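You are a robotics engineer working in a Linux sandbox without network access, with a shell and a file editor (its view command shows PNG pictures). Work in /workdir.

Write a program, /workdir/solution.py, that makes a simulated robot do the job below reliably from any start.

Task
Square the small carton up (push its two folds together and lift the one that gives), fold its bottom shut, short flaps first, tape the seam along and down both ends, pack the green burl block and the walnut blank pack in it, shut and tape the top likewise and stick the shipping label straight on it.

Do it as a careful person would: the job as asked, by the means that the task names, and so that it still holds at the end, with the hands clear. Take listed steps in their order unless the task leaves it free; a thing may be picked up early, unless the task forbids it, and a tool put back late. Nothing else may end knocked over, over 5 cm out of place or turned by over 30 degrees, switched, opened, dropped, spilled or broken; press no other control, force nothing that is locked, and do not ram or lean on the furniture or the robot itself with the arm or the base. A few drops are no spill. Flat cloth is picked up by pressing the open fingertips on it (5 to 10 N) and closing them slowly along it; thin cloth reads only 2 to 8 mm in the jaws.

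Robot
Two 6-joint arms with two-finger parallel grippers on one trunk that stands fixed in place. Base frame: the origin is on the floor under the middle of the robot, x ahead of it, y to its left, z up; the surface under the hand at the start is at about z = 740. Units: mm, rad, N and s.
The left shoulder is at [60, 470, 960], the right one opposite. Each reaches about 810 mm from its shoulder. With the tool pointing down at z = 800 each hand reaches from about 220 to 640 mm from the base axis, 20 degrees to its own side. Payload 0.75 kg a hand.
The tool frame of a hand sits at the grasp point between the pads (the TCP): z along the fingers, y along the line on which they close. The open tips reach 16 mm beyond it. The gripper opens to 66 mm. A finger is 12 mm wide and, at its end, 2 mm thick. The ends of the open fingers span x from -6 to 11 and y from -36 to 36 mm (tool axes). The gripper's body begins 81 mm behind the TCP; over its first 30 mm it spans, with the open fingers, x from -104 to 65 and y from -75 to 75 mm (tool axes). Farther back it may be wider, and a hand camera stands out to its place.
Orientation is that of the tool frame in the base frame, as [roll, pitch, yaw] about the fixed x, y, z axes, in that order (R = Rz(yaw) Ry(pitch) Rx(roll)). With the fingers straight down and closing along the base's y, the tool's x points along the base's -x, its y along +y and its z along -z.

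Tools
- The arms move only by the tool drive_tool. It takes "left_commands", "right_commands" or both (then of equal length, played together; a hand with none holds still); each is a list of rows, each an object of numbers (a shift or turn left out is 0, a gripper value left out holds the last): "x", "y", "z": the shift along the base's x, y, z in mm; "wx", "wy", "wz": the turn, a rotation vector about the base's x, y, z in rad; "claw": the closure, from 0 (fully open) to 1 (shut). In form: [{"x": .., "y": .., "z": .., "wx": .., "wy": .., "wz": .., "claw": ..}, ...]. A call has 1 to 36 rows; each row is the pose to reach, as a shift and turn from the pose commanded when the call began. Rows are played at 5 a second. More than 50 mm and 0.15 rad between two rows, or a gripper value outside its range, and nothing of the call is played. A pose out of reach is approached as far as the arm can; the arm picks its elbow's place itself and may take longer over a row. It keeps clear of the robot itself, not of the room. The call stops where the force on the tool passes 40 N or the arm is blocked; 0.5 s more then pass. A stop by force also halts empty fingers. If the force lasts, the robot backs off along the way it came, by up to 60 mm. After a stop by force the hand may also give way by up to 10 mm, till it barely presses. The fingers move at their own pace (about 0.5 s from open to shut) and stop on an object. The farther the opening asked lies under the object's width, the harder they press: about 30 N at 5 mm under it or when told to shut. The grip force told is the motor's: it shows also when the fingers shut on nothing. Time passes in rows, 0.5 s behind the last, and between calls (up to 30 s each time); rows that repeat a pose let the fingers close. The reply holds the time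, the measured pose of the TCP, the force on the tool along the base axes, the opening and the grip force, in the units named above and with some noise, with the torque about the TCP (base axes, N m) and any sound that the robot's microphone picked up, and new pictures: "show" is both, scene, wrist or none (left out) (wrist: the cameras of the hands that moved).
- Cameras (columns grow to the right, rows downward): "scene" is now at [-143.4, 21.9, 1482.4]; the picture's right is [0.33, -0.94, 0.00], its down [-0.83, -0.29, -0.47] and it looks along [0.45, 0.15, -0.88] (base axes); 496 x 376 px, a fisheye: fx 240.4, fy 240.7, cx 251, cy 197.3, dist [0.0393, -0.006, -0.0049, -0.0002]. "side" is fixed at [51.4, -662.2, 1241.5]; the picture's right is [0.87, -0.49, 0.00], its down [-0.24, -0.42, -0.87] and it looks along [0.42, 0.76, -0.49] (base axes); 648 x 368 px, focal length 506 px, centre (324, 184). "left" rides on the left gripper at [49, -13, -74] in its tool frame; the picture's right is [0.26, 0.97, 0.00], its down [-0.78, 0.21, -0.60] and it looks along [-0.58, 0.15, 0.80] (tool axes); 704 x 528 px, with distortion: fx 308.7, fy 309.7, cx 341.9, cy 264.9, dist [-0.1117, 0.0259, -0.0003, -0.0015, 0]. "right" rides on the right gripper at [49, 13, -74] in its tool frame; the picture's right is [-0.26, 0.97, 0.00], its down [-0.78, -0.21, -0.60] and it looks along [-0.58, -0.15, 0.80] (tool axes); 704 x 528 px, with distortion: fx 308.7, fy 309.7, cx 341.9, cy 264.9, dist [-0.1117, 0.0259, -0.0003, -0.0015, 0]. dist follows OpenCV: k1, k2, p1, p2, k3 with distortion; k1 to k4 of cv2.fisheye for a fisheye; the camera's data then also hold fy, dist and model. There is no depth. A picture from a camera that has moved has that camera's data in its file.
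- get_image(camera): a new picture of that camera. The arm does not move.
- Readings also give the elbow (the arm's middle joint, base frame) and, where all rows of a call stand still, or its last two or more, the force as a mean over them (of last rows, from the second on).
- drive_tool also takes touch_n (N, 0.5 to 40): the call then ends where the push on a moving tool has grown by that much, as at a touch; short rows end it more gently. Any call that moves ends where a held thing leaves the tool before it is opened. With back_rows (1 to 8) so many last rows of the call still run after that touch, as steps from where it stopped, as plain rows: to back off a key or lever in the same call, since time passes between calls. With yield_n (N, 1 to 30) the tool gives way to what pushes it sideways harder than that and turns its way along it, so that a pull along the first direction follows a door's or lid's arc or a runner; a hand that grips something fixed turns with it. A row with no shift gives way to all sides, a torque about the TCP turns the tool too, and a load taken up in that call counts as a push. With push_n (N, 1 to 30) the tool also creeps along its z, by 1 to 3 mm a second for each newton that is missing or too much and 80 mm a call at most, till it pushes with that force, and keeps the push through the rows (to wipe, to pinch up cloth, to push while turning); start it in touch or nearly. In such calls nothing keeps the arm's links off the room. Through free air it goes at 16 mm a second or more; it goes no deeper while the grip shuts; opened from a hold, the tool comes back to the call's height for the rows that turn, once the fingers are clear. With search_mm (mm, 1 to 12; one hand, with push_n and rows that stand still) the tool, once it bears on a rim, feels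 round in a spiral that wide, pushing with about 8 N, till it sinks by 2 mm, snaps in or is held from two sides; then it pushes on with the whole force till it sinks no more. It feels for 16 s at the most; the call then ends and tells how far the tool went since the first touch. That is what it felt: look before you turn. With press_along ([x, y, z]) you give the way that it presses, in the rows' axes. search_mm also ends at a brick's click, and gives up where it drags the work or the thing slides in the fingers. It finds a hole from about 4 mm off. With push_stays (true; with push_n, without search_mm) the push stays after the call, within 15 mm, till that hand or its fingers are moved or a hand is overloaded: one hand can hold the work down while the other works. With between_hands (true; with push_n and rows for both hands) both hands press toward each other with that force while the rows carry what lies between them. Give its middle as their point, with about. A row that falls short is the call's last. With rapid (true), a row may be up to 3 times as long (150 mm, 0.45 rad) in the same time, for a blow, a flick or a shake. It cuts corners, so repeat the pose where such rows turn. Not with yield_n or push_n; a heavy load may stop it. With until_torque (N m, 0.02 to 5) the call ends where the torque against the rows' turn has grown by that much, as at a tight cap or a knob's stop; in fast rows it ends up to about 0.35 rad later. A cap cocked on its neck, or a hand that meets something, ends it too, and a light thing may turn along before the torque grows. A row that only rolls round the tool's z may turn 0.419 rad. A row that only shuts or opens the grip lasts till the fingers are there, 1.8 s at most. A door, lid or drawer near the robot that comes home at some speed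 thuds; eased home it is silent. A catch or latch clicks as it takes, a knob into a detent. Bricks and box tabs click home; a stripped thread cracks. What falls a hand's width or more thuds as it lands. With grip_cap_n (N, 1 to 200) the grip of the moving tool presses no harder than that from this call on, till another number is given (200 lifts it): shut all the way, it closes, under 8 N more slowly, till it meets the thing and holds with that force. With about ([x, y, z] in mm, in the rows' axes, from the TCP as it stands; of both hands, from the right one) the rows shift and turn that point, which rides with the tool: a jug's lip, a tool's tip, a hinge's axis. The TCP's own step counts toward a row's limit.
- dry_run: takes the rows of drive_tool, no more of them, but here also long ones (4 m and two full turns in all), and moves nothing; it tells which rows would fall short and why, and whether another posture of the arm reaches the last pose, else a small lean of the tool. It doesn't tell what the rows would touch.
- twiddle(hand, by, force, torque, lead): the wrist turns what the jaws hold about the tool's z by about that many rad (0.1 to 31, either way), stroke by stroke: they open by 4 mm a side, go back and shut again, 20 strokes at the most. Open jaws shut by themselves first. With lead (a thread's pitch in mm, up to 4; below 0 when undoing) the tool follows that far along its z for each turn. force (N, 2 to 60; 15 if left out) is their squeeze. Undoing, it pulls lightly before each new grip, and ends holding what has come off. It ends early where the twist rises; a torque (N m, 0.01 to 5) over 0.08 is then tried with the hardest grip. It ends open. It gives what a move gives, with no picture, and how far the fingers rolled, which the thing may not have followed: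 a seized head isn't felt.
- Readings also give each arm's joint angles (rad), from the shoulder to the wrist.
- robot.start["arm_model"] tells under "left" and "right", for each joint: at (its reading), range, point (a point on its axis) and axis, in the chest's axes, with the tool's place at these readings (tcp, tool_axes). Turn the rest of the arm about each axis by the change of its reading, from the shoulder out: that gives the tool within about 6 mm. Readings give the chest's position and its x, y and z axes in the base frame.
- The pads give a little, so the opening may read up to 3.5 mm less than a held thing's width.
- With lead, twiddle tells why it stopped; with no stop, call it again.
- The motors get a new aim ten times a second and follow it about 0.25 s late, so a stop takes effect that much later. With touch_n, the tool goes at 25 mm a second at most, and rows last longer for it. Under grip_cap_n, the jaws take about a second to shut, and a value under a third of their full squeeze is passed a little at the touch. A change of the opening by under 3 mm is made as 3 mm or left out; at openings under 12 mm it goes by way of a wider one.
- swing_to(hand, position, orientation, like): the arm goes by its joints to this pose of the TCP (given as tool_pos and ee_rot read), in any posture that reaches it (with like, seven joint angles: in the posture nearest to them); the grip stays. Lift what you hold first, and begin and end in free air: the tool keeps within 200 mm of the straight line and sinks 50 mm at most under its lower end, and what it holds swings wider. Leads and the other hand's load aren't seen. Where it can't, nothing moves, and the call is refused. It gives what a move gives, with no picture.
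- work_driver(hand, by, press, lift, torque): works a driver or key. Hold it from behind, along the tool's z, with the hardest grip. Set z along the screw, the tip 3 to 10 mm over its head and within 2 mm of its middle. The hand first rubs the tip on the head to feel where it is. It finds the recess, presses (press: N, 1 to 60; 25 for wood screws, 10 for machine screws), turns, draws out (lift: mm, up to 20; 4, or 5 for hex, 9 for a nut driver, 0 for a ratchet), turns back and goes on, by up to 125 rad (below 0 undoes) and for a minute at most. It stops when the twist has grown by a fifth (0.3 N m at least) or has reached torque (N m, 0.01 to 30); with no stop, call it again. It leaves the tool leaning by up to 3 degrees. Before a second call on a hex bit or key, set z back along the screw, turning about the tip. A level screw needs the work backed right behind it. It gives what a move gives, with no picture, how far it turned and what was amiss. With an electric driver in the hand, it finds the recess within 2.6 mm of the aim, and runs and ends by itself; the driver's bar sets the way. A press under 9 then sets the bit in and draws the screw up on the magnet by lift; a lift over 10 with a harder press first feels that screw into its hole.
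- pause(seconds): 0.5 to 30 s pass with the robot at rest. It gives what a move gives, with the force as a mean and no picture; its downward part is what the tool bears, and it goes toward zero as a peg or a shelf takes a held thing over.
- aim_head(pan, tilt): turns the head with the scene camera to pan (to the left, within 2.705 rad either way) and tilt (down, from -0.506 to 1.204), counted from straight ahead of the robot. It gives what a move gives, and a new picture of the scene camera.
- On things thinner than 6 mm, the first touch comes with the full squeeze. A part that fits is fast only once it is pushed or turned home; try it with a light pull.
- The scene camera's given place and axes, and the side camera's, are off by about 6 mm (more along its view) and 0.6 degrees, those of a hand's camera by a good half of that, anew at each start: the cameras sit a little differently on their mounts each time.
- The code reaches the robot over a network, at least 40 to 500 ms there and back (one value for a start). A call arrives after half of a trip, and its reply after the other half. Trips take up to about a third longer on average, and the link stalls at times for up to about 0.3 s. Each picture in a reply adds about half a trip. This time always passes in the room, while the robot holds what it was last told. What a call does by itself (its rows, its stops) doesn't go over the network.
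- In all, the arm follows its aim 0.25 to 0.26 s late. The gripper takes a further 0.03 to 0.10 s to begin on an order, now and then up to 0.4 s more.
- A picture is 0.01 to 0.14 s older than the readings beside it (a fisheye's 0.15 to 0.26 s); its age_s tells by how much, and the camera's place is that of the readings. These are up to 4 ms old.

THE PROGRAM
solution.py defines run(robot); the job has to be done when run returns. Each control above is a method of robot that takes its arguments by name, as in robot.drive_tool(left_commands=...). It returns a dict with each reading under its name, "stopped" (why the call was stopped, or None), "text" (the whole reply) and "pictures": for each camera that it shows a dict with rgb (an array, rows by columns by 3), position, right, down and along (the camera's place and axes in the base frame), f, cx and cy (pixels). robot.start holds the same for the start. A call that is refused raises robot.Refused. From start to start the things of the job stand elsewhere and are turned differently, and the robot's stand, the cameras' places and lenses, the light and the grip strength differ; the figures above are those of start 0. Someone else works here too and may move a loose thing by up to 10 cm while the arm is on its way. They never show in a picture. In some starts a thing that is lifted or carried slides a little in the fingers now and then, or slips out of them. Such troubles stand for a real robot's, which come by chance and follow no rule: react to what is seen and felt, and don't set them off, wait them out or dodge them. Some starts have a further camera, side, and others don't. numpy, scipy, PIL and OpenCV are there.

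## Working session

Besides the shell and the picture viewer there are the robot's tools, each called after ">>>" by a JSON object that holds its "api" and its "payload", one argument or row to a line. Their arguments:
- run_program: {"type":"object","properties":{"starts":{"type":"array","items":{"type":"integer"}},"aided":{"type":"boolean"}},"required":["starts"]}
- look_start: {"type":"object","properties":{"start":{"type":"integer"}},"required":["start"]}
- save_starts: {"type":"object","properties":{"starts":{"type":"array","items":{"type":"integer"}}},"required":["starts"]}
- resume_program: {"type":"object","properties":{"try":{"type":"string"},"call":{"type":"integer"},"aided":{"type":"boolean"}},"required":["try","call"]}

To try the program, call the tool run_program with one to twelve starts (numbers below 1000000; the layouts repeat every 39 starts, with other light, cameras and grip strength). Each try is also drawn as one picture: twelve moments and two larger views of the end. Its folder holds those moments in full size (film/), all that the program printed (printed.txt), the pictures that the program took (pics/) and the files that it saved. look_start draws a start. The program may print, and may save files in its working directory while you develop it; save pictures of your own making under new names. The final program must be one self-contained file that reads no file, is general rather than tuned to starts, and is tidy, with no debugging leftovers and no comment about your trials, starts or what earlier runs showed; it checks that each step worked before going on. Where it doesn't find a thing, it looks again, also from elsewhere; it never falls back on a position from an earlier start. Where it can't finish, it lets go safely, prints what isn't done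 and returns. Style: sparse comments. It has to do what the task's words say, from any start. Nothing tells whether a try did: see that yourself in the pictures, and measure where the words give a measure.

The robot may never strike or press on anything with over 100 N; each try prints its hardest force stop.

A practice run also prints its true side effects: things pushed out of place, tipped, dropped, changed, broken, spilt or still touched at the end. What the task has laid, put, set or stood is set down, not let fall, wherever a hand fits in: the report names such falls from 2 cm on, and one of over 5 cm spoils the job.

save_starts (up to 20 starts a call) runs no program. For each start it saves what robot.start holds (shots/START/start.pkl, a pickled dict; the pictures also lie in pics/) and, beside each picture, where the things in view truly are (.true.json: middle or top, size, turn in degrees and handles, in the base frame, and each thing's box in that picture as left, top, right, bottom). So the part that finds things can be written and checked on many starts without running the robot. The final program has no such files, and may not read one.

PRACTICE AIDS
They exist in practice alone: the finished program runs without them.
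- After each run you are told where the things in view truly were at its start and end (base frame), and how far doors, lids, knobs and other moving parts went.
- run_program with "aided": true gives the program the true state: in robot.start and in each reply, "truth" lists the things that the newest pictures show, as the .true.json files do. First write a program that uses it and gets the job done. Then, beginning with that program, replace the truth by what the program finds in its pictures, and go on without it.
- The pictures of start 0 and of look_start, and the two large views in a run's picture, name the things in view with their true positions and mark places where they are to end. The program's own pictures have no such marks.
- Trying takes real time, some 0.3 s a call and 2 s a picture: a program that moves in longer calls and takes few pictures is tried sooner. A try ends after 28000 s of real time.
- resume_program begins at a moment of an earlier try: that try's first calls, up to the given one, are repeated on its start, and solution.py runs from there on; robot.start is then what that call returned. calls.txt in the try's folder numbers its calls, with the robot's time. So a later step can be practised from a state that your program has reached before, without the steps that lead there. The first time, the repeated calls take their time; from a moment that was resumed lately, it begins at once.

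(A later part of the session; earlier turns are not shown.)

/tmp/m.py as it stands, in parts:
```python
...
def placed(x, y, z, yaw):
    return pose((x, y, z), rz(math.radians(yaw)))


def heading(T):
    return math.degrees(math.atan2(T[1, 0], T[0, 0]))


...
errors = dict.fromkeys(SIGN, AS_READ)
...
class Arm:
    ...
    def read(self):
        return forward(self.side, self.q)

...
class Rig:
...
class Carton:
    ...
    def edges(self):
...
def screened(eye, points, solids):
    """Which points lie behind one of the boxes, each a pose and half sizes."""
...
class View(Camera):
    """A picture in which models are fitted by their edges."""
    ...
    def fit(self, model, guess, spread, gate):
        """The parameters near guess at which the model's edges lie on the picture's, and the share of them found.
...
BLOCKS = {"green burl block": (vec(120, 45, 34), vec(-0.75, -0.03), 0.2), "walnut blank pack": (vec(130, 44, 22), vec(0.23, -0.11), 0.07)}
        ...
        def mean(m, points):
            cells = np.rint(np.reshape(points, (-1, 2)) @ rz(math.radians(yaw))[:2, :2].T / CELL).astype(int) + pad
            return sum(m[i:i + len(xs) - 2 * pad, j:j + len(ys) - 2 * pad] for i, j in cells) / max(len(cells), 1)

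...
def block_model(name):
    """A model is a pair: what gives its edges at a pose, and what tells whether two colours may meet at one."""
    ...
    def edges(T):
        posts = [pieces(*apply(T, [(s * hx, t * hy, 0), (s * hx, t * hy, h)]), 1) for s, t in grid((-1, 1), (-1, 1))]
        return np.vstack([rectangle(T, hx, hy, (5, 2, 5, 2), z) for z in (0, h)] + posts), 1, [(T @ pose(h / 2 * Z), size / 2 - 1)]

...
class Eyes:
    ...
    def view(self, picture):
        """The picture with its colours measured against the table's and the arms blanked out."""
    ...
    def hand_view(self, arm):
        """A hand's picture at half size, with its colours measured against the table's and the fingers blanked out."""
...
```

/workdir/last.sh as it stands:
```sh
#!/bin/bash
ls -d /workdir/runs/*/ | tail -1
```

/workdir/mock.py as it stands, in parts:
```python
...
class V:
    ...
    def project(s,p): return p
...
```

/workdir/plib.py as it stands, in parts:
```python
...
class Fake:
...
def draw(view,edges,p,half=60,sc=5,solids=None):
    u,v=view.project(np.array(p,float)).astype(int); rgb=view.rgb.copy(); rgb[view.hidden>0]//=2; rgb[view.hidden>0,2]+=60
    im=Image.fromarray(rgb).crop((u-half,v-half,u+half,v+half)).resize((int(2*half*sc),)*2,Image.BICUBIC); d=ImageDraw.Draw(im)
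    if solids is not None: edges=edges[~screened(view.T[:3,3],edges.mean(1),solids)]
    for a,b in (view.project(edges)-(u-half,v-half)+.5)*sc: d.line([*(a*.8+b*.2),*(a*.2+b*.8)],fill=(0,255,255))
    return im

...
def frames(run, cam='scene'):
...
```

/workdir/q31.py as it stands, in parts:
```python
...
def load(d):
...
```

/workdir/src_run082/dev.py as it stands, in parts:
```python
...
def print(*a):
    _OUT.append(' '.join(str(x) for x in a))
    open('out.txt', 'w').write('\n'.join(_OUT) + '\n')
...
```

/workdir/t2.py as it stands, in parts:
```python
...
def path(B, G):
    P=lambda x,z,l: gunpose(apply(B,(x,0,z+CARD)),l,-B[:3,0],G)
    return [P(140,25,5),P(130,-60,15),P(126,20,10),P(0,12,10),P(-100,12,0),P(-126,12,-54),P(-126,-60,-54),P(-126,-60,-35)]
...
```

```bash
cd /workdir && cat o.sh; cat runs/082*/out.txt | grep -v slack | cut -c1-220 | head -150
```

```text
#!/bin/bash
# o.sh N [pattern to drop]: out.txt of the last N tries
cd /workdir; for d in $(ls -dtr runs/* | tail -${1:-1}); do echo "#### $d"; grep -Ev "${2:-slack|load}" $d/out.txt | sed 's/(the readings are.*//' | cut -c1-210; done
== 0 look the table over: call 2 t=0
[10 t9] green [374 80 740] y8 true [372 79 757] y9 t0; walnu [318 242 740] y10 true [317 241 751] y10 t0;
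[11 t9] see lying [398 -135 0 2 0 0 0 0 0] 1.00 true ?
  calibrated left [-0.6  0.3  0.2  2.  -2.5 -4.7] [-5.3  1.6  6. ] [-0.6  3.6  2.6] [31 27 41 35 45] [35 36 45 41 54]
  calibrated right [ 1.4  0.1 -0.3 -5.9  0.3 -2. ] [ 1.   4.8 -1.4] [-1.5 -1.6 -5.4] [68 50 67 23 41] [71 54 76 23 45]
== 1 make room: call 33 t=58
[34 t58] green [373 79 740] y8 true [372 79 757] y9 t0; walnu [318 242 740] y10 true [317 241 751] y10 t0;
[36 t65] hover L [402 83 864] g66 [372 79 757] y9 t0 [317 241 751] y10 t0
[40 t70] lifted L [401 86 875] g44 [369 81 860] y9 t1 [317 241 751] y10 t0
[41 t70] walnu [318 242 740] y10 true [317 241 751] y10 t0;
[45 t82] down | L e[1 0 1] F[1 -1 -1] g44 | R e[5 -11 2] F[0 -1 -2] g66 
[50 t93] green [320 243 762] y13 true [319 241 779] y-171 t0; walnu [320 243 740] y13 true [317 241 751] y10 t0;
  spot [ 350.  -135.3] parking [ 450. -570.] -125
== 2 square the carton up: call 60 t=116
[61 t116] see lying [398 -135 0 2 0 0 0 0 0] 1.00 true lying [395 -135 0 2 0 0 0 0 0]
[68 t131] see lying [360 -135 0 1 0 1 -1 -2 0] 0.80 true lying [356 -133 0 2 0 0 0 0 0]
[69 t131] see lying [359 -132 0 2 0 0 0 0 0] 1.00 true lying [356 -133 0 2 0 0 0 0 0]
[80 t160] arc | L e[-33 -19 2] F[0 -1 -1] g14 | R e[-3 20 1] F[-1 0 -1] g14 lying [347 -142 4 2 0 0 0 0 0]
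[83 t164] see lying [350 -144 4 1 0 1 -1 -2 0] 0.80 true lying [347 -142 4 2 0 0 0 0 0]
[84 t164] see lying [349 -143 4 2 0 0 0 0 0] 1.00 true lying [347 -142 4 2 0 0 0 0 0]
[96 t185] arc | L e[-5 1 0] F[2 11 8] g14 | R e[4 7 7] F[0 -9 8] g14 lying [342 -130 4 54 0 0 0 0 0]
[99 t189] see lying [346 -129 5 15 0 0 -1 -2 0] 0.76 true lying [342 -129 5 17 0 0 0 0 0]
[107 t212] raised | L e[-6 -2 0] F[0 3 5] g40 | R e[-3 5 -3] F[-4 -5 0] g40 lying [336 -121 4 101 0 0 0 0 0]
[111 t217] pinned | L e[-4 -1 0] F[-4 12 10] g40 | R e[-3 2 1] F[-5 -9 24] g42 lying [337 -122 3 102 0 0 0 0 0]
[112 t220] alone | L e[1 -3 10] F[1 -1 -1] g40 | R e[-3 6 0] F[0 2 19] g42 lying [337 -122 3 104 0 0 0 0 0]
  [113] STOPPED stopped in row 6 (right hand): the held thing left the tool; the comma
[119 t231] over 137 | L e[0 -2 10] F[0 0 0] g40 | R e[2 3 8] F[-3 -8 19] g40 lying [342 -111 3 135 0 0 0 0 0]
[124 t242] see lying [341 -125 4 91 0 0 1 -2 1] 0.82 true lying [339 -119 3 88 0 0 0 0 0]
== 3 stand it on end: call 124 t=242
[128 t256] squeezed | L e[4 2 -2] F[-4 24 5] g50 | R e[6 -3 0] F[1 -20 4] g50 
[129 t261] turned | L e[2 4 -6] F[-3 19 -1] g50 | R e[3 -4 -2] F[-2 -17 0] g50 flaps [372 -140 -90 90 42 0 0 0 0]
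[132 t266] see flaps [374 -143 -90 89 0 1 0 -4 -5] 0.77 true flaps [374 -141 -90 90 0 0 0 0 0]
== 4 fold the bottom shut: call 132 t=266
[135 t278] flap | L e[1 1 -9] F[2 0 -1] g50 | R e[-1 0 -2] F[1 1 0] g2 
[137 t282] see flaps [350 -157 -24 90 0 1 -1 -4 1] 0.80 true flaps [350 -156 -23 91 2 0 0 0 0]
[140 t285] see flaps [345 -162 -24 91 0 0 -1 -1 2] 0.74 true flaps [348 -162 -23 91 0 0 0 0 0]
[145 t313] short140 | L e[7 -2 12] F[9 -6 13] g34 | R e[-4 7 8] F[-13 3 15] g33 flaps [344 -157 -22 91 -1 0 146 -4 143]
[148 t322] see flaps [341 -154 -24 91 0 -2 87 -2 86] 0.80 true flaps [341 -156 -24 91 0 0 88 -2 87]
[155 t334] long90 | L e[22 10 0] F[5 2 14] g31 | R e[2 -2 0] F[-3 -3 17] g28 flaps [337 -180 -27 93 -3 90 90 3 90]
[156 t334] see flaps [333 -181 -29 90 0 90 90 90 90] 0.63 true flaps [337 -180 -27 93 -3 90 90 3 90]
  [157] STOPPED stopped in row 6 (left hand): the held thing left the tool; the comman
[168 t360] see flaps [333 -180 -28 90 0 90 90 90 90] 0.77 true flaps [337 -181 -28 92 -2 90 90 90 90]
== 5 tape the bottom: call 168 t=360
[176 t376] hover: flaps [336 -181 -28 92 -2 90 90 90 90] | roller [102 -6 38] lean 10 roll -2 | grip [-44 -14 36] phi 43 pry -0 g22 e[-1 0 2] F[-3 -2 -6] M[1 9 4]
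   close [ 1.2  0.9 -1.2  1.7  0.3 -0.2] 0.74
   sight [110 -5 39]
     load 0.0 at 0.0
     load 0.3 at 5.0
     load 1.4 at 10.0
     load 2.0 at 15.0
     load 4.3 at 9.2
     load 4.0 at 11.7
     load 4.7 at 15.1
[185 t385] pressed: flaps [336 -181 -28 92 -2 90 90 90 90] | roller [126 -1 -68] lean 10 roll 0 | grip [-44 -13 36] phi 43 pry -3 g22 e[3 -1 -5] F[8 1 -4] M[-11 -75 -2]
   close [-0.6  0.4 -0.8  1.5 -0.2 -0.2] 0.76
   sight [121 0 -33]
[189 t391] edge: flaps [335 -181 -28 92 -2 90 90 90 90] | roller [106 2 15] lean 13 roll 1 | grip [-45 -13 36] phi 44 pry -1 g22 e[-2 2 -12] F[0 0 -7] M[1 -2 -4]
   close [-0.2  0.5 -1.4  1.5  0.4 -0.2] 0.71
   sight [112 2 9]
[196 t397] on top: flaps [335 -181 -28 92 -2 90 90 90 90] | roller [97 0 10] lean 10 roll 1 | grip [-45 -13 36] phi 43 pry 0 g22 e[3 0 0] F[2 1 6] M[-21 46 11]
   close [-0.1  0.2 -1.5  1.6  0.4 -0.2] 0.45
   sight [10 -1 9]
[201 t402] half: flaps [335 -181 -28 92 -2 90 90 90 90] | roller [-1 1 11] lean 12 roll 3 | grip [-45 -13 36] phi 43 pry 2 g22 e[0 0 0] F[2 1 4] M[-19 57 7]
[208 t416] near end: flaps [334 -182 -28 92 -3 90 90 90 90] | roller [-102 -6 10] lean 6 roll 1 | grip [-46 -13 35] phi 41 pry 2 g22 e[-1 0 -1] F[0 2 2] M[0 47 2]
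[216 t431] seated: flaps [336 -182 -27 92 -2 90 90 90 90] | roller [-124 -15 -26] lean -54 roll -2 | grip [-43 -14 32] phi 39 pry 7 g24 e[-1 0 -1] F[-9 2 -4] M[3 116 6]
[218 t434] near wall: flaps [336 -182 -27 92 -2 90 90 90 90] | roller [-123 -20 -73] lean -53 roll -4 | grip [-44 -14 32] phi 37 pry 8 g24 e[1 1 1] F[-9 -1 -2] M[4 116 2]
  [221] heard: snap
  rips [2, 2, 1]
[230 t463] see flaps [338 -178 -27 92 0 89 90 89 90] 0.59 true flaps [339 -179 -27 92 -2 90 90 90 90]
== 6 turn it over: call 230 t=463
[234 t481] squeezed | L e[9 5 -6] F[8 16 0] g50 | R e[2 1 -1] F[-9 -15 1] g50 
[235 t489] turned | L e[4 2 -19] F[4 10 -3] g50 | R e[1 -1 -2] F[-2 -13 0] g50 TILTED [381 -176 938] z[29 14 95] ang88
[238 t495] see ottom [375 -182 0 90 0 5 -4 -3 2] 0.83 true ottom [376 -183 -1 88 -1 6 1 -2 0]
== 7 pack the blocks: call 238 t=495
[242 t510] see ottom [378 -162 -1 88 0 -36 -2 -58 2] 0.72 true ottom [377 -163 -1 88 -1 -39 1 -18 0]
[246 t522] flap | L e[-2 -1 2] F[1 0 0] g44 | R e[-1 0 -4] F[0 0 4] g2 
[248 t524] green [320 243 762] y13 true [319 241 779] y-171 t0; walnu [320 243 740] y13 true [317 241 751] y10 t0;
[251 t534] hover L [292 235 889] g66 [319 241 779] y-171 t0 [317 241 751] y10 t0
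[255 t539] lifted L [292 235 905] g44 [319 242 882] y-167 t8 [317 241 751] y10 t0
[257 t543] held L [344 20 970] g44 [341 50 949] y-88 t8 [317 241 751] y10 t0
[259 t546] see ottom [353 -69 4 90 0 -33 3 -64 1] 0.73 true ottom [351 -71 3 88 0 -36 1 -18 0]
[262 t552] down | L e[-2 0 1] F[-3 4 4] g44 | R e[0 0 -1] F[1 -1 0] g2 
[265 t557] packed L [348 20 964] g62 [349 -71 761] y-87 t0 [317 241 751] y10 t0
[268 t564] walnu [318 242 740] y10 true [317 241 751] y10 t0;
[271 t573] hover L [290 235 855] g66 [374 -181 761] y-90 t1 [317 241 751] y10 t0
[275 t578] lifted L [288 236 870] g44 [375 -181 761] y-90 t1 [316 242 859] y10 t0
[277 t583] held L [345 20 959] g44 [375 -181 761] y-90 t1 [341 50 948] y93 t0
[279 t585] see ottom [348 -72 3 89 0 -34 1 -61 -1] 0.77 true ottom [348 -72 2 88 -1 -35 1 -18 0]
[282 t592] down | L e[-1 2 0] F[-2 5 5] g44 | R e[0 -1 -2] F[1 -2 2] g2 
[285 t596] packed L [345 17 953] g63 [346 -71 761] y-87 t0 [345 -69 789] y93 t0
[288 t603] see ottom [361 -84 -32 89 0 -34 -2 -59 1] 0.72 true ottom [360 -86 -33 88 0 -36 1 -18 0]
[291 t606] see ottom [359 -85 -33 89 0 -34 -3 -60 2] 0.76 true ottom [360 -87 -33 88 -1 -35 1 -18 0]
== 8 fold the top shut: call 291 t=606
[295 t631] short140 | L e[8 -5 9] F[10 -10 13] g34 | R e[-2 4 6] F[-11 2 13] g34 ottom [359 -84 -32 88 -1 -35 146 -18 144]
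[298 t639] see ottom [357 -82 -31 89 0 -34 86 -55 87] 0.78 true ottom [358 -84 -32 88 -2 -35 89 -18 87]
[302 t647] long90 | L e[7 1 0] F[3 -1 18] g28 | R e[1 0 0] F[-5 -5 18] g29 ottom [355 -93 -33 88 -2 90 90 90 90]
[303 t647] see ottom [352 -91 -33 89 0 88 90 90 90] 0.75 true ottom [355 -93 -33 88 -2 90 90 90 90]
[311 t662] see ottom [354 -94 -33 87 0 90 90 91 90] 0.72 true ottom [355 -92 -33 88 -2 91 99 90 94]
== 9 tape the top: call 311 t=662
[319 t680] hover: ottom [355 -93 -33 88 -2 91 99 90 93] | roller [103 -6 38] lean 10 roll -2 | grip [-44 -13 35] phi 43 pry -0 g22 e[-3 1 2] F[-3 -3 -5] M[1 4 3]
   close [ 1.8  3.3 -1.   0.3  0.7  0.1] 0.73
   sight [107 -8 39]
     load 0.0 at 0.0
     load -0.0 at 5.0
     load 0.5 at 10.0
     load 1.4 at 15.0
     load 2.4 at 20.0
     load 4.4 at 13.3
     load 3.6 at 15.5
     load 4.6 at 20.1
     load 4.7 at 21.9
[330 t690] pressed: ottom [355 -93 -33 88 -2 91 99 90 93] | roller [125 2 -68] lean 9 roll -0 | grip [-45 -13 34] phi 44 pry -3 g22 e[3 0 -4] F[8 2 -4] M[3 -77 10]
   close [ 1.7  3.3 -1.   0.3  0.7  0.1] 0.76
   sight [114 2 -30]
[334 t696] edge: ottom [355 -93 -33 88 -2 91 99 90 93] | roller [99 0 11] lean 12 roll -1 | grip [-48 -8 36] phi 44 pry -0 g22 e[-1 0 -10] F[1 0 -5] M[2 8 -2]
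   close [ 1.7  3.2 -1.   0.3  0.6  0.1] 0.66
   sight [103 0 0]
[342 t702] on top: ottom [355 -93 -33 88 -2 91 98 90 93] | roller [97 5 9] lean 11 roll 1 | grip [-46 -13 34] phi 44 pry 1 g22 e[0 2 0] F[2 0 6] M[-14 53 7]
   close [-0.1  3.2 -0.1 -0.5  2.5 -0.7] 0.48
   sight [9 0 8]
[347 t708] half: ottom [355 -93 -33 88 -2 91 98 90 93] | roller [0 -1 9] lean 12 roll -2 | grip [-47 -13 34] phi 44 pry 2 g22 e[-2 0 0] F[0 -1 5] M[-11 50 9]
[354 t722] near end: ottom [355 -93 -33 88 -2 90 95 90 93] | roller [-98 1 9] lean 7 roll -2 | grip [-48 -13 32] phi 44 pry 2 g22 e[1 1 -1] F[1 2 3] M[15 46 -2]
[361 t736] seated: ottom [357 -95 -33 88 -2 90 94 90 93] | roller [-124 5 -26] lean -55 roll 0 | grip [-45 -13 29] phi 46 pry 6 g24 e[-1 1 -7] F[-12 4 -5] M[-7 142 14]
[363 t740] near wall: ottom [357 -95 -33 88 -2 90 93 90 93] | roller [-124 6 -70] lean -55 roll 1 | grip [-45 -13 29] phi 47 pry 6 g24 e[0 0 -1] F[-9 0 -2] M[-10 140 5]
  [366] heard: snap
  rips [2, 3, 1]
[375 t770] see ottom [356 -95 -33 87 0 89 90 90 90] 0.61 true ottom [357 -96 -33 88 -2 90 92 90 92]
== 10 stick the label on: call 375 t=770
[377 t770] see ottom [355 -95 -33 87 0 89 90 90 90] 0.62 true ottom [357 -96 -33 88 -2 90 92 90 92]
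[381 t794] at label | L e[0 -1 -2] F[-1 2 1] g36 | R e[-1 0 3] F[2 0 1] g50 [505 140 815] y-90 t0 [505 140 815] y-90 t0
[385 t796] pinched | L e[3 -3 10] F[-9 7 13] g0 | R e[-2 1 3] F[1 -1 1] g50 [508 140 824] y-88 t0 [508 140 824] y-88 t0
[389 t801] lifted | L e[-1 1 -6] F[1 0 -1] g0 | R e[-2 1 3] F[1 0 1] g50 [421 144 911] y-88 t44 [421 144 911] y-88 t44
[393 t804] over | L e[-3 -1 -1] F[1 0 2] g0 | R e[-2 1 3] F[1 -1 1] g50 [335 -121 930] y-121 t44 [335 -121 930] y-121 t44
[397 t808] laid | L e[1 -1 5] F[-2 4 6] g0 | R e[-2 1 3] F[1 0 2] g50 [337 -121 854] y-121 t0 [337 -121 854] y-121 t0
[403 t815] pinned | L e[2 -2 4] F[1 3 6] g0 | R e[-4 -3 0] F[-5 -6 22] g41 [337 -121 854] y-121 t0 [337 -121 854] y-121 t0
[409 t820] let go | L e[0 1 -8] F[0 -4 -1] g14 | R e[-4 -2 0] F[-6 -7 22] g41 [335 -119 845] y-121 t0 [335 -119 845] y-121 t0
[415 t834] see ottom [308 -55 -38 87 0 88 91 90 89] 0.59 true ottom [308 -56 -37 88 -2 90 92 90 91]
== 11 put the tape gun back: call 415 t=834
== END t=864
```

View /workdir/runs/082_start3/film.png

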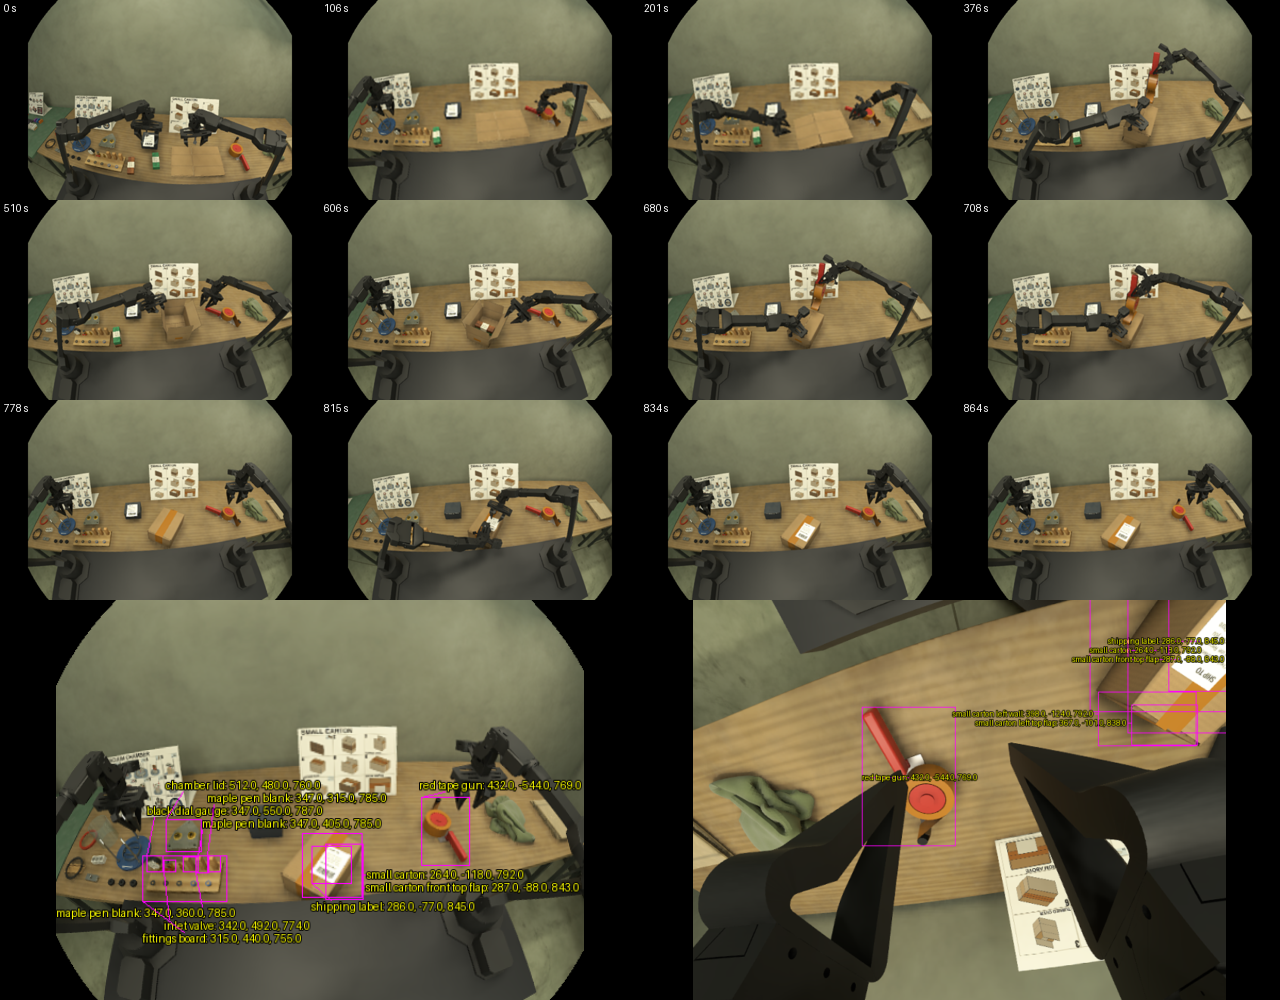

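```bash
cd /workdir; cp -r src src_run082; ls runs/082_start3 runs/082_start3/film; ls runs/082_start3/pics | grep png | tail -30 | tr '\n' ' '
```

```text
runs/082_start3:
calls.txt
film
film.png
log.pkl
out.txt
pics
printed.txt
solution.py
state_0.pkl
state_1.pkl
state_10.pkl
state_11.pkl
state_2.pkl
state_3.pkl
state_4.pkl
state_5.pkl
state_6.pkl
state_7.pkl
state_8.pkl
state_9.pkl

runs/082_start3/film:
00_0s.png
01_106s.png
02_201s.png
03_376s.png
04_510s.png
05_606s.png
06_680s.png
07_708s.png
08_778s.png
09_815s.png
10_834s.png
11_864s.png
386_scene.png 393_scene.png 395_scene.png 407_scene.png 408_scene.png 409_scene.png 412_left.png 413_scene.png 414_side.png 416_left.png 417_scene.png 418_side.png 420_left.png 421_scene.png 422_side.png 424_left.png 425_scene.png 426_side.png 428_left.png 429_scene.png 430_side.png 434_left.png 435_scene.png 436_side.png 440_left.png 441_scene.png 442_side.png 447_scene.png 448_scene.png 456_scene.png 
```

```bash
cd /workdir && P=runs/082_start3/pics; cat mont.py | head -20; python3 mont.py v/m.png 3 0.75 $P/412_left.png $P/416_left.png $P/428_left.png $P/414_side.png $P/430_side.png $P/442_side.png
```

```text
#!/usr/bin/env python3
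"""mont.py out cols scale files...  (file may end in @x0,y0,x1,y1)"""
import sys,os
from PIL import Image, ImageDraw
def mont(out,cols,scale,files):
    import glob
    files=[g+('@'+f.split('@')[1] if '@' in f else '') for f in files for g in sorted(glob.glob(f.split('@')[0]))]
    ims=[]
    for f in files:
        crop=None
        if '@' in f: f,c=f.split('@'); crop=tuple(map(int,c.split(',')))
        im=Image.open(f).convert('RGB')
        if crop: im=im.crop(crop)
        im=im.resize((int(im.width*scale),int(im.height*scale)),Image.LANCZOS)
        ImageDraw.Draw(im).text((3,3),os.path.basename(f)[:-4],fill=(255,255,0))
        ims.append(im)
    W=max(i.width for i in ims);H=max(i.height for i in ims)
    rows=(len(ims)+cols-1)//cols
    M=Image.new('RGB',(W*cols,H*rows))
    for i,im in enumerate(ims): M.paste(im,((i%cols)*W,(i//cols)*H))
```

```bash
cd /workdir && tail -4 mont.py; ls -t v | head -3
```

```text
    for i,im in enumerate(ims): M.paste(im,((i%cols)*W,(i//cols)*H))
    M.save(out)
if __name__=='__main__':
    mont(sys.argv[1],int(sys.argv[2]),float(sys.argv[3]),sys.argv[4:])
m.png
f.png
cal.png
```

View /workdir/v/m.png

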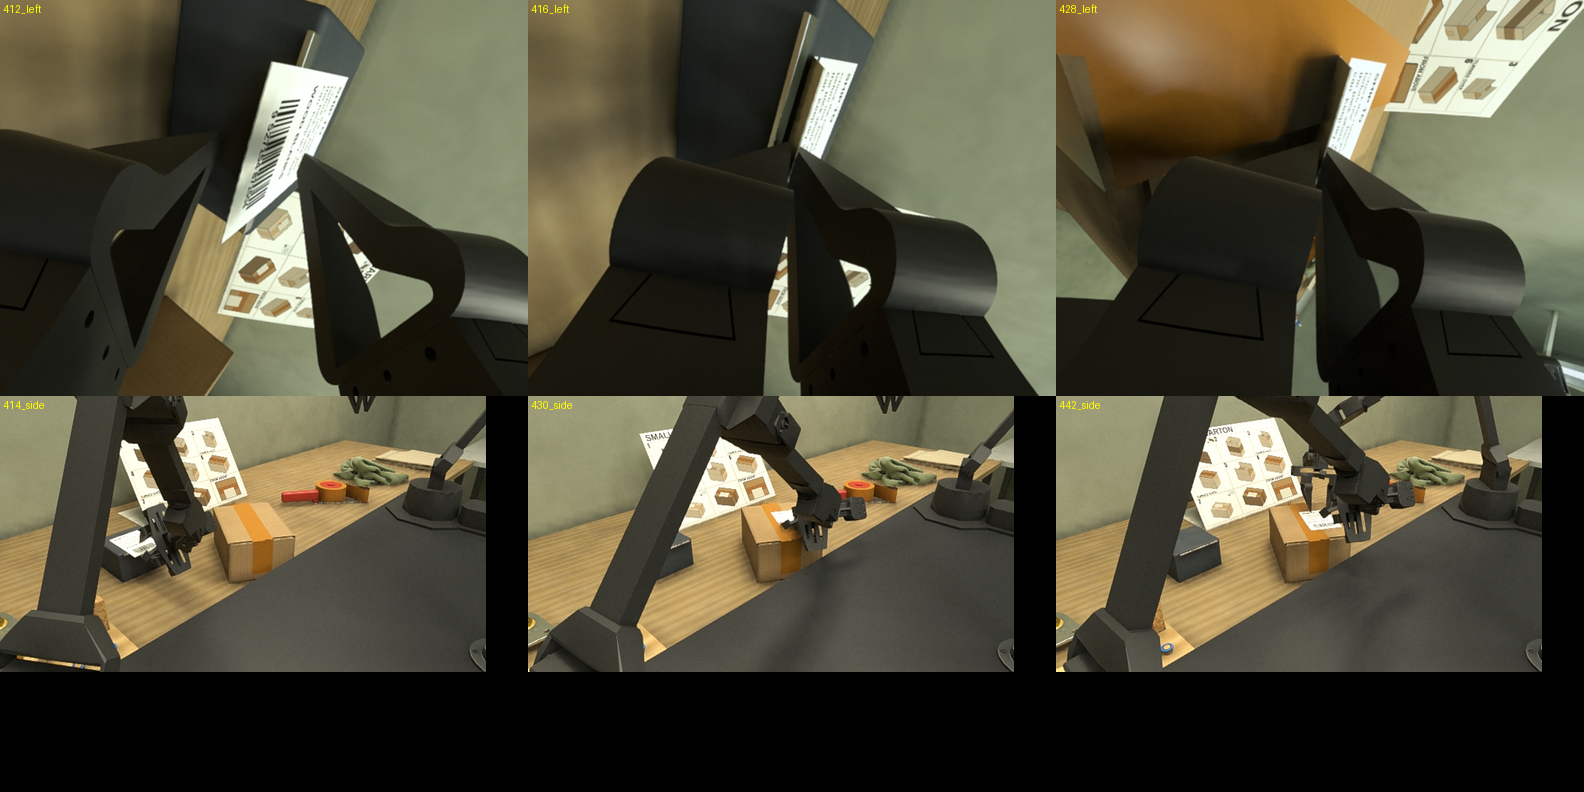

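```bash
cd /workdir && ls -l --time-style=full-iso runs/082_start3/state_0.pkl runs/082_start3/log.pkl | cut -c30-; cat > /tmp/g.py <<'E'
import pickle,glob,numpy as np
for d in sorted(glob.glob('/workdir/runs/0[4-8]*/log.pkl')):
    L=pickle.load(open(d,'rb')); prev=None; ev=None
    for i,e in enumerate(L):
        r=e['reply']; t={x['name']:x for x in r.get('truth',[])}.get('red tape gun')
        g=r.get('right_finger_gap')
        if g is not None:
            if prev is not None and 18<prev[0]<27 and prev[1]>15 and g<8: print(d.split('/')[-2],e['n'],'lost at',np.round(r['right_tool_pos']),'from',np.round(prev[2]),(r['stopped'] or '')[:60],[r[k] for k in r if 'heard' in k]); ev=2
            prev=(g,r['right_grasp_force'],r['right_tool_pos'])
        if ev and t: print('     gun',e['n'],t['centre'],t['yaw'],t['tilt']); ev-=1
E
python3 /tmp/g.py; cat lt.py | head -30; python3 lt.py 70 81 082_start3 | cut -c1-200
```

```text
629 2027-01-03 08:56:41.094319151 +0000 runs/082_start3/log.pkl
535 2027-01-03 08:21:16.832552942 +0000 runs/082_start3/state_0.pkl
071_start32 134 lost at [ 461. -533.  855.] from [ 468. -525.  771.] stopped in row 6 (right hand): the held thing left the tool; []
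     gun 134 [454.0, -556.0, 769.0] -125.0 0
     gun 135 [454.0, -556.0, 769.0] -125.0 0
073_start12 100 lost at [ 462. -616. 1104.] from [ 475. -590.  920.] stopped in row 10 (right hand): the held thing left the tool ['thud']
079_start3 272 lost at [ 286. -155. 1077.] from [ 288. -157. 1077.] stopped in row 1 (right hand): the held thing left the tool; []
     gun 272 [285.0, -309.0, 873.0] -159.0 102
     gun 273 [285.0, -309.0, 873.0] -159.0 102
import pickle,sys,subprocess,numpy as np
d=subprocess.getoutput('./last.sh') if len(sys.argv)<4 else subprocess.getoutput('ls -d runs/%s*'%sys.argv[3])
names=sys.argv[4:] or ['small carton','small carton left wall']
f=lambda a:str(np.round(a).astype(int).tolist()).replace(',','')
for e in pickle.load(open(d+'/log.pkl','rb')):
    r=e['reply']
    if int(sys.argv[1])<=e['n']<=int(sys.argv[2]) and e['name']!='get_image':
        T={t['name']:t for t in r.get('truth',[])}
        s=' '.join('%s %s'%(f(T[n]['centre']),T[n].get('now') if T[n].get('now') is not None else 'y%s t%s'%(T[n].get('yaw'),T[n].get('tilt'))) for n in names if n in T)
        print(e['n'],e['name'][:3],'L',f(r['left_tool_pos']),f(r['left_contact_force']),'R',f(r['right_tool_pos']),f(r['right_contact_force']),'g%d'%r['right_finger_gap'],s,(r.get('stopped') or '')[11:30])
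70 dri L [351 28 854] [-2 2 1] R [364 -418 829] [0 0 2] g13 [356 -133 742] y-90.0 t0 [356 -98 748] 2.0 
71 dri L [354 5 814] [-1 2 1] R [364 -418 829] [0 0 1] g13 [356 -133 742] y-90.0 t0 [356 -98 748] 2.0 
72 dri L [355 3 758] [0 0 0] R [366 -421 773] [1 0 1] g13 [356 -133 742] y-90.0 t0 [356 -98 748] 2.0 
73 dri L [355 4 752] [-2 1 3] R [367 -421 773] [1 0 1] g13 [356 -133 742] y-90.0 t0 [356 -98 748] 2.0 row 1 (left hand): 
74 dri L [355 4 752] [-1 2 4] R [367 -421 762] [0 1 5] g13 [356 -133 742] y-90.0 t0 [356 -98 748] 2.0 row 1 (right hand):
75 dri L [355 4 753] [2 -4 10] R [367 -422 762] [-2 -1 0] g13 [356 -133 742] y-90.0 t0 [356 -98 748] 2.0 
76 dri L [355 4 753] [2 -3 9] R [367 -420 770] [1 1 -2] g13 [356 -133 742] y-90.0 t0 [356 -98 748] 2.0 
77 dri L [355 4 753] [1 -4 9] R [369 -420 770] [1 -1 -1] g13 [356 -133 742] y-90.0 t0 [356 -98 748] 2.0 
78 dri L [355 4 753] [2 -4 9] R [370 -420 768] [0 -1 0] g13 [356 -133 742] y-90.0 t0 [356 -98 748] 2.0 
79 dri L [359 8 753] [2 0 11] R [368 -390 768] [-1 -4 1] g13 [357 -118 742] y-90.0 t0 [357 -83 749] 2.0 
80 dri L [322 -9 754] [0 -1 -1] R [352 -306 878] [-1 0 -1] g13 [347 -142 742] y-86.0 t0 [344 -107 748] 2.0 
81 dri L [337 1 753] [0 -5 5] R [367 -384 804] [1 0 2] g13 [347 -142 742] y-86.0 t0 [344 -107 748] 2.0 
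```

```bash
cd /workdir && cat > rt.py <<'E'
import os,glob,sys,re,pickle,time
for d in sorted(glob.glob('runs/%s*'%sys.argv[1])):
    ts=[os.path.getmtime(f) for f in sorted(glob.glob(d+'/state_*.pkl'),key=os.path.getmtime)]+[os.path.getmtime(d+'/log.pkl')]
    o=open(d+'/out.txt').read(); sim=[int(x) for x in re.findall(r'^==.* t=(\d+)',o,re.M)]; calls=[int(x) for x in re.findall(r'^==.*call (\d+)',o,re.M)]+[9999]
    L=pickle.load(open(d+'/log.pkl','rb'))
    print(d,time.strftime('%H:%M:%S',time.gmtime(ts[0])),'total %d'%(ts[-1]-ts[0]),' '.join('%d/%d/p%d'%(b-a,d2-c,sum(len(e['pics']) for e in L if n0<e['n']<=n1)) for a,b,c,d2,n0,n1 in zip(ts,ts[1:],sim,sim[1:],calls,calls[1:])))
E
python3 rt.py 082; python3 rt.py 081; python3 rt.py 079; python3 rt.py 073; nproc; uptime
```

```text
runs/082_start3 08:21:16 total 2124 95/58/p16 76/58/p8 199/126/p7 41/24/p1 204/94/p5 325/103/p14 70/32/p1 318/111/p15 148/56/p3 388/108/p14 201/64/p24 53/30/p2
runs/081_start22 08:11:15 total 125 22/9/p8 102/73/p12 0/0/p0
runs/081_start3 08:11:16 total 120 20/9/p8 99/72/p12 0/0/p0
runs/081_start9 08:11:15 total 135 23/10/p8 112/81/p12 0/0/p0
runs/079_start3 07:35:53 total 1584 191/97/p5 44/22/p1 383/194/p17
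runs/073_start1 06:11:25 total 571 16/8/p6 93/59/p8 220/126/p9 41/22/p1 145/78/p5
runs/073_start12 06:11:25 total 1103 16/8/p6 34/24/p4 140/78/p5 38/22/p1 149/80/p6
runs/073_start3 06:11:25 total 692 16/8/p6 91/57/p8 281/164/p13
2
 09:01:25 up  2:56,  0 users,  load average: 0.02, 0.07, 0.07
```

```bash
cd /workdir; cat > rl.py <<'E'
"""Replay a run's pictures with its calibration: views(run, cam) yields (call, view, truth, rig)."""
from plib import *
def views(run, cam, lo=0, hi=9999):
    d = sorted(glob.glob('/workdir/runs/%s*/' % run), key=len)[0]
    S = pickle.load(open(sorted(glob.glob(d + 'state_*.pkl'))[-1], 'rb'))
    for f, e, last, seen, mem in frames(run, cam):
        if lo <= e['n'] <= hi:
            rig = Rig(Fake(last)); errors.update(S['errors']); eyes = Eyes.__new__(Eyes); eyes.__dict__.update(S['eyes'], rig=rig)
            pic = {**e['pics'][cam], 'rgb': np.array(Image.open(f).convert('RGB'))}; rig.picture = lambda n: pic
            yield e['n'], eyes.view(pic) if cam == 'scene' else View(pic) if cam == 'side' else eyes.hand_view(getattr(rig, cam)), {**mem, **seen}, rig
def over(v, edges=(), solids=None, sc=1):
    rgb = v.rgb.copy(); im = Image.fromarray(rgb).resize((int(rgb.shape[1]*sc), int(rgb.shape[0]*sc))); dr = ImageDraw.Draw(im)
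    if len(edges):
        if solids is not None: edges = edges[~screened(v.T[:3, 3], edges.mean(1), solids)]
        for a, b in (v.project(edges)+.5)*sc: dr.line([*(a*.8+b*.2), *(a*.2+b*.8)], fill=(0, 255, 255))
    return im
def sheet(ims, cols, out='v/m.png'):
    w, h = max(i.width for i in ims), max(i.height for i in ims); M = Image.new('RGB', (w*cols, h*math.ceil(len(ims)/cols)))
    for k, im in enumerate(ims): M.paste(im, (w*(k%cols), h*(k//cols)))
    M.save(out)
def tag(im, s): ImageDraw.Draw(im).text((3, 3), str(s), fill=(255, 255, 0)); return im
E
cat > /tmp/a.py <<'E'
import sys; sys.path.insert(0,'/workdir')
from rl import *
ims=[]
for n,v,T,rig in views('082','left'):
    if n in (36,40,251,255,271,275,265,285):
        name='green burl block' if n<270 else 'walnut blank pack'; t=T[name]; A=placed(*t['centre'][:2],t['centre'][2]-BLOCKS[name][0][2]/2,t['yaw']); m=block_model(name)
        e,_,s=m[0](A); ims.append(tag(over(v,e,s),n)); out=[]
        for d in ((0,0,0),(4,-3,3),(25,0,0),(-25,0,0),(0,25,0),(50,0,0),(30,50,20)):
            B=A@placed(d[0],d[1],0,d[2]); x,f=v.fit(lambda x:m[0](placed(*x[:2],A[2,3],x[2])),(*B[:2,3],heading(B)),(5,5,5),m[1])
            out.append('%s %.2f'%((x-(*A[:2,3],heading(A))).round().astype(int),f))
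        print(n,*out)
for n,v,T,rig in views('082','scene',385,420):
    if n in (393,397,409,415): ims.append(tag(draw(v,np.zeros((0,2,3)),T['shipping label']['centre'],44,3),n))
sheet(ims,4)
E
python3 /tmp/a.py
```

```text
36 [ 0  1 -1] 0.77 [ 0  0 -1] 0.77 [25  4 -1] 0.49 [-29   0  -5] 0.39 [-5 27  1] 0.19 [49  8  0] 0.56 [24 49 13] 0.20
40 [ 1  1 -1] 0.54 [ 1  1 -1] 0.53 [24  4 -2] 0.29 [-23  -2   1] 0.33 [-4 28  4] 0.11 [40  6 -2] 0.49 [20 55 23] 0.16
251 [ 1 -1  0] 0.78 [ 0 -1  1] 0.77 [-24  -6   0] 0.53 [29  1 -3] 0.37 [  5 -28   2] 0.14 [-51 -10  -1] 0.49 [-23 -52  19] 0.13
255 [-1  1  0] 0.17 [-6  2  3] 0.15 [-22  -4   0] 0.38 [32  7 -1] 0.36 [  6 -26   1] 0.05 [-48 -10   0] 0.17 [-14 -60  22] 0.03
265 [2 0 0] 0.44 [2 0 1] 0.42 [  3 -25   0] 0.35 [ 0 36 -1] 0.38 [26  0  2] 0.07 [  5 -52   0] 0.45 [ 49 -29  23] 0.06
271 [ 0 -1  0] 0.52 [ 1 -1  0] 0.51 [25  3  0] 0.34 [-24  -5   1] 0.34 [-6 23  4] 0.29 [42  7  0] 0.46 [23 55 20] 0.07
275 [-2 -1  0] 0.26 [-2 -2 -1] 0.26 [24  3  0] 0.18 [-24  -5  -1] 0.12 [-6 22  0] 0.21 [41  6  0] 0.41 [22 53 21] 0.00
285 [1 1 0] 0.33 [ 2  1 -1] 0.34 [ 0 31  0] 0.41 [  3 -26   0] 0.34 [-22   0   3] 0.11 [-1 42 -1] 0.37 [-60  32  14] 0.24
```

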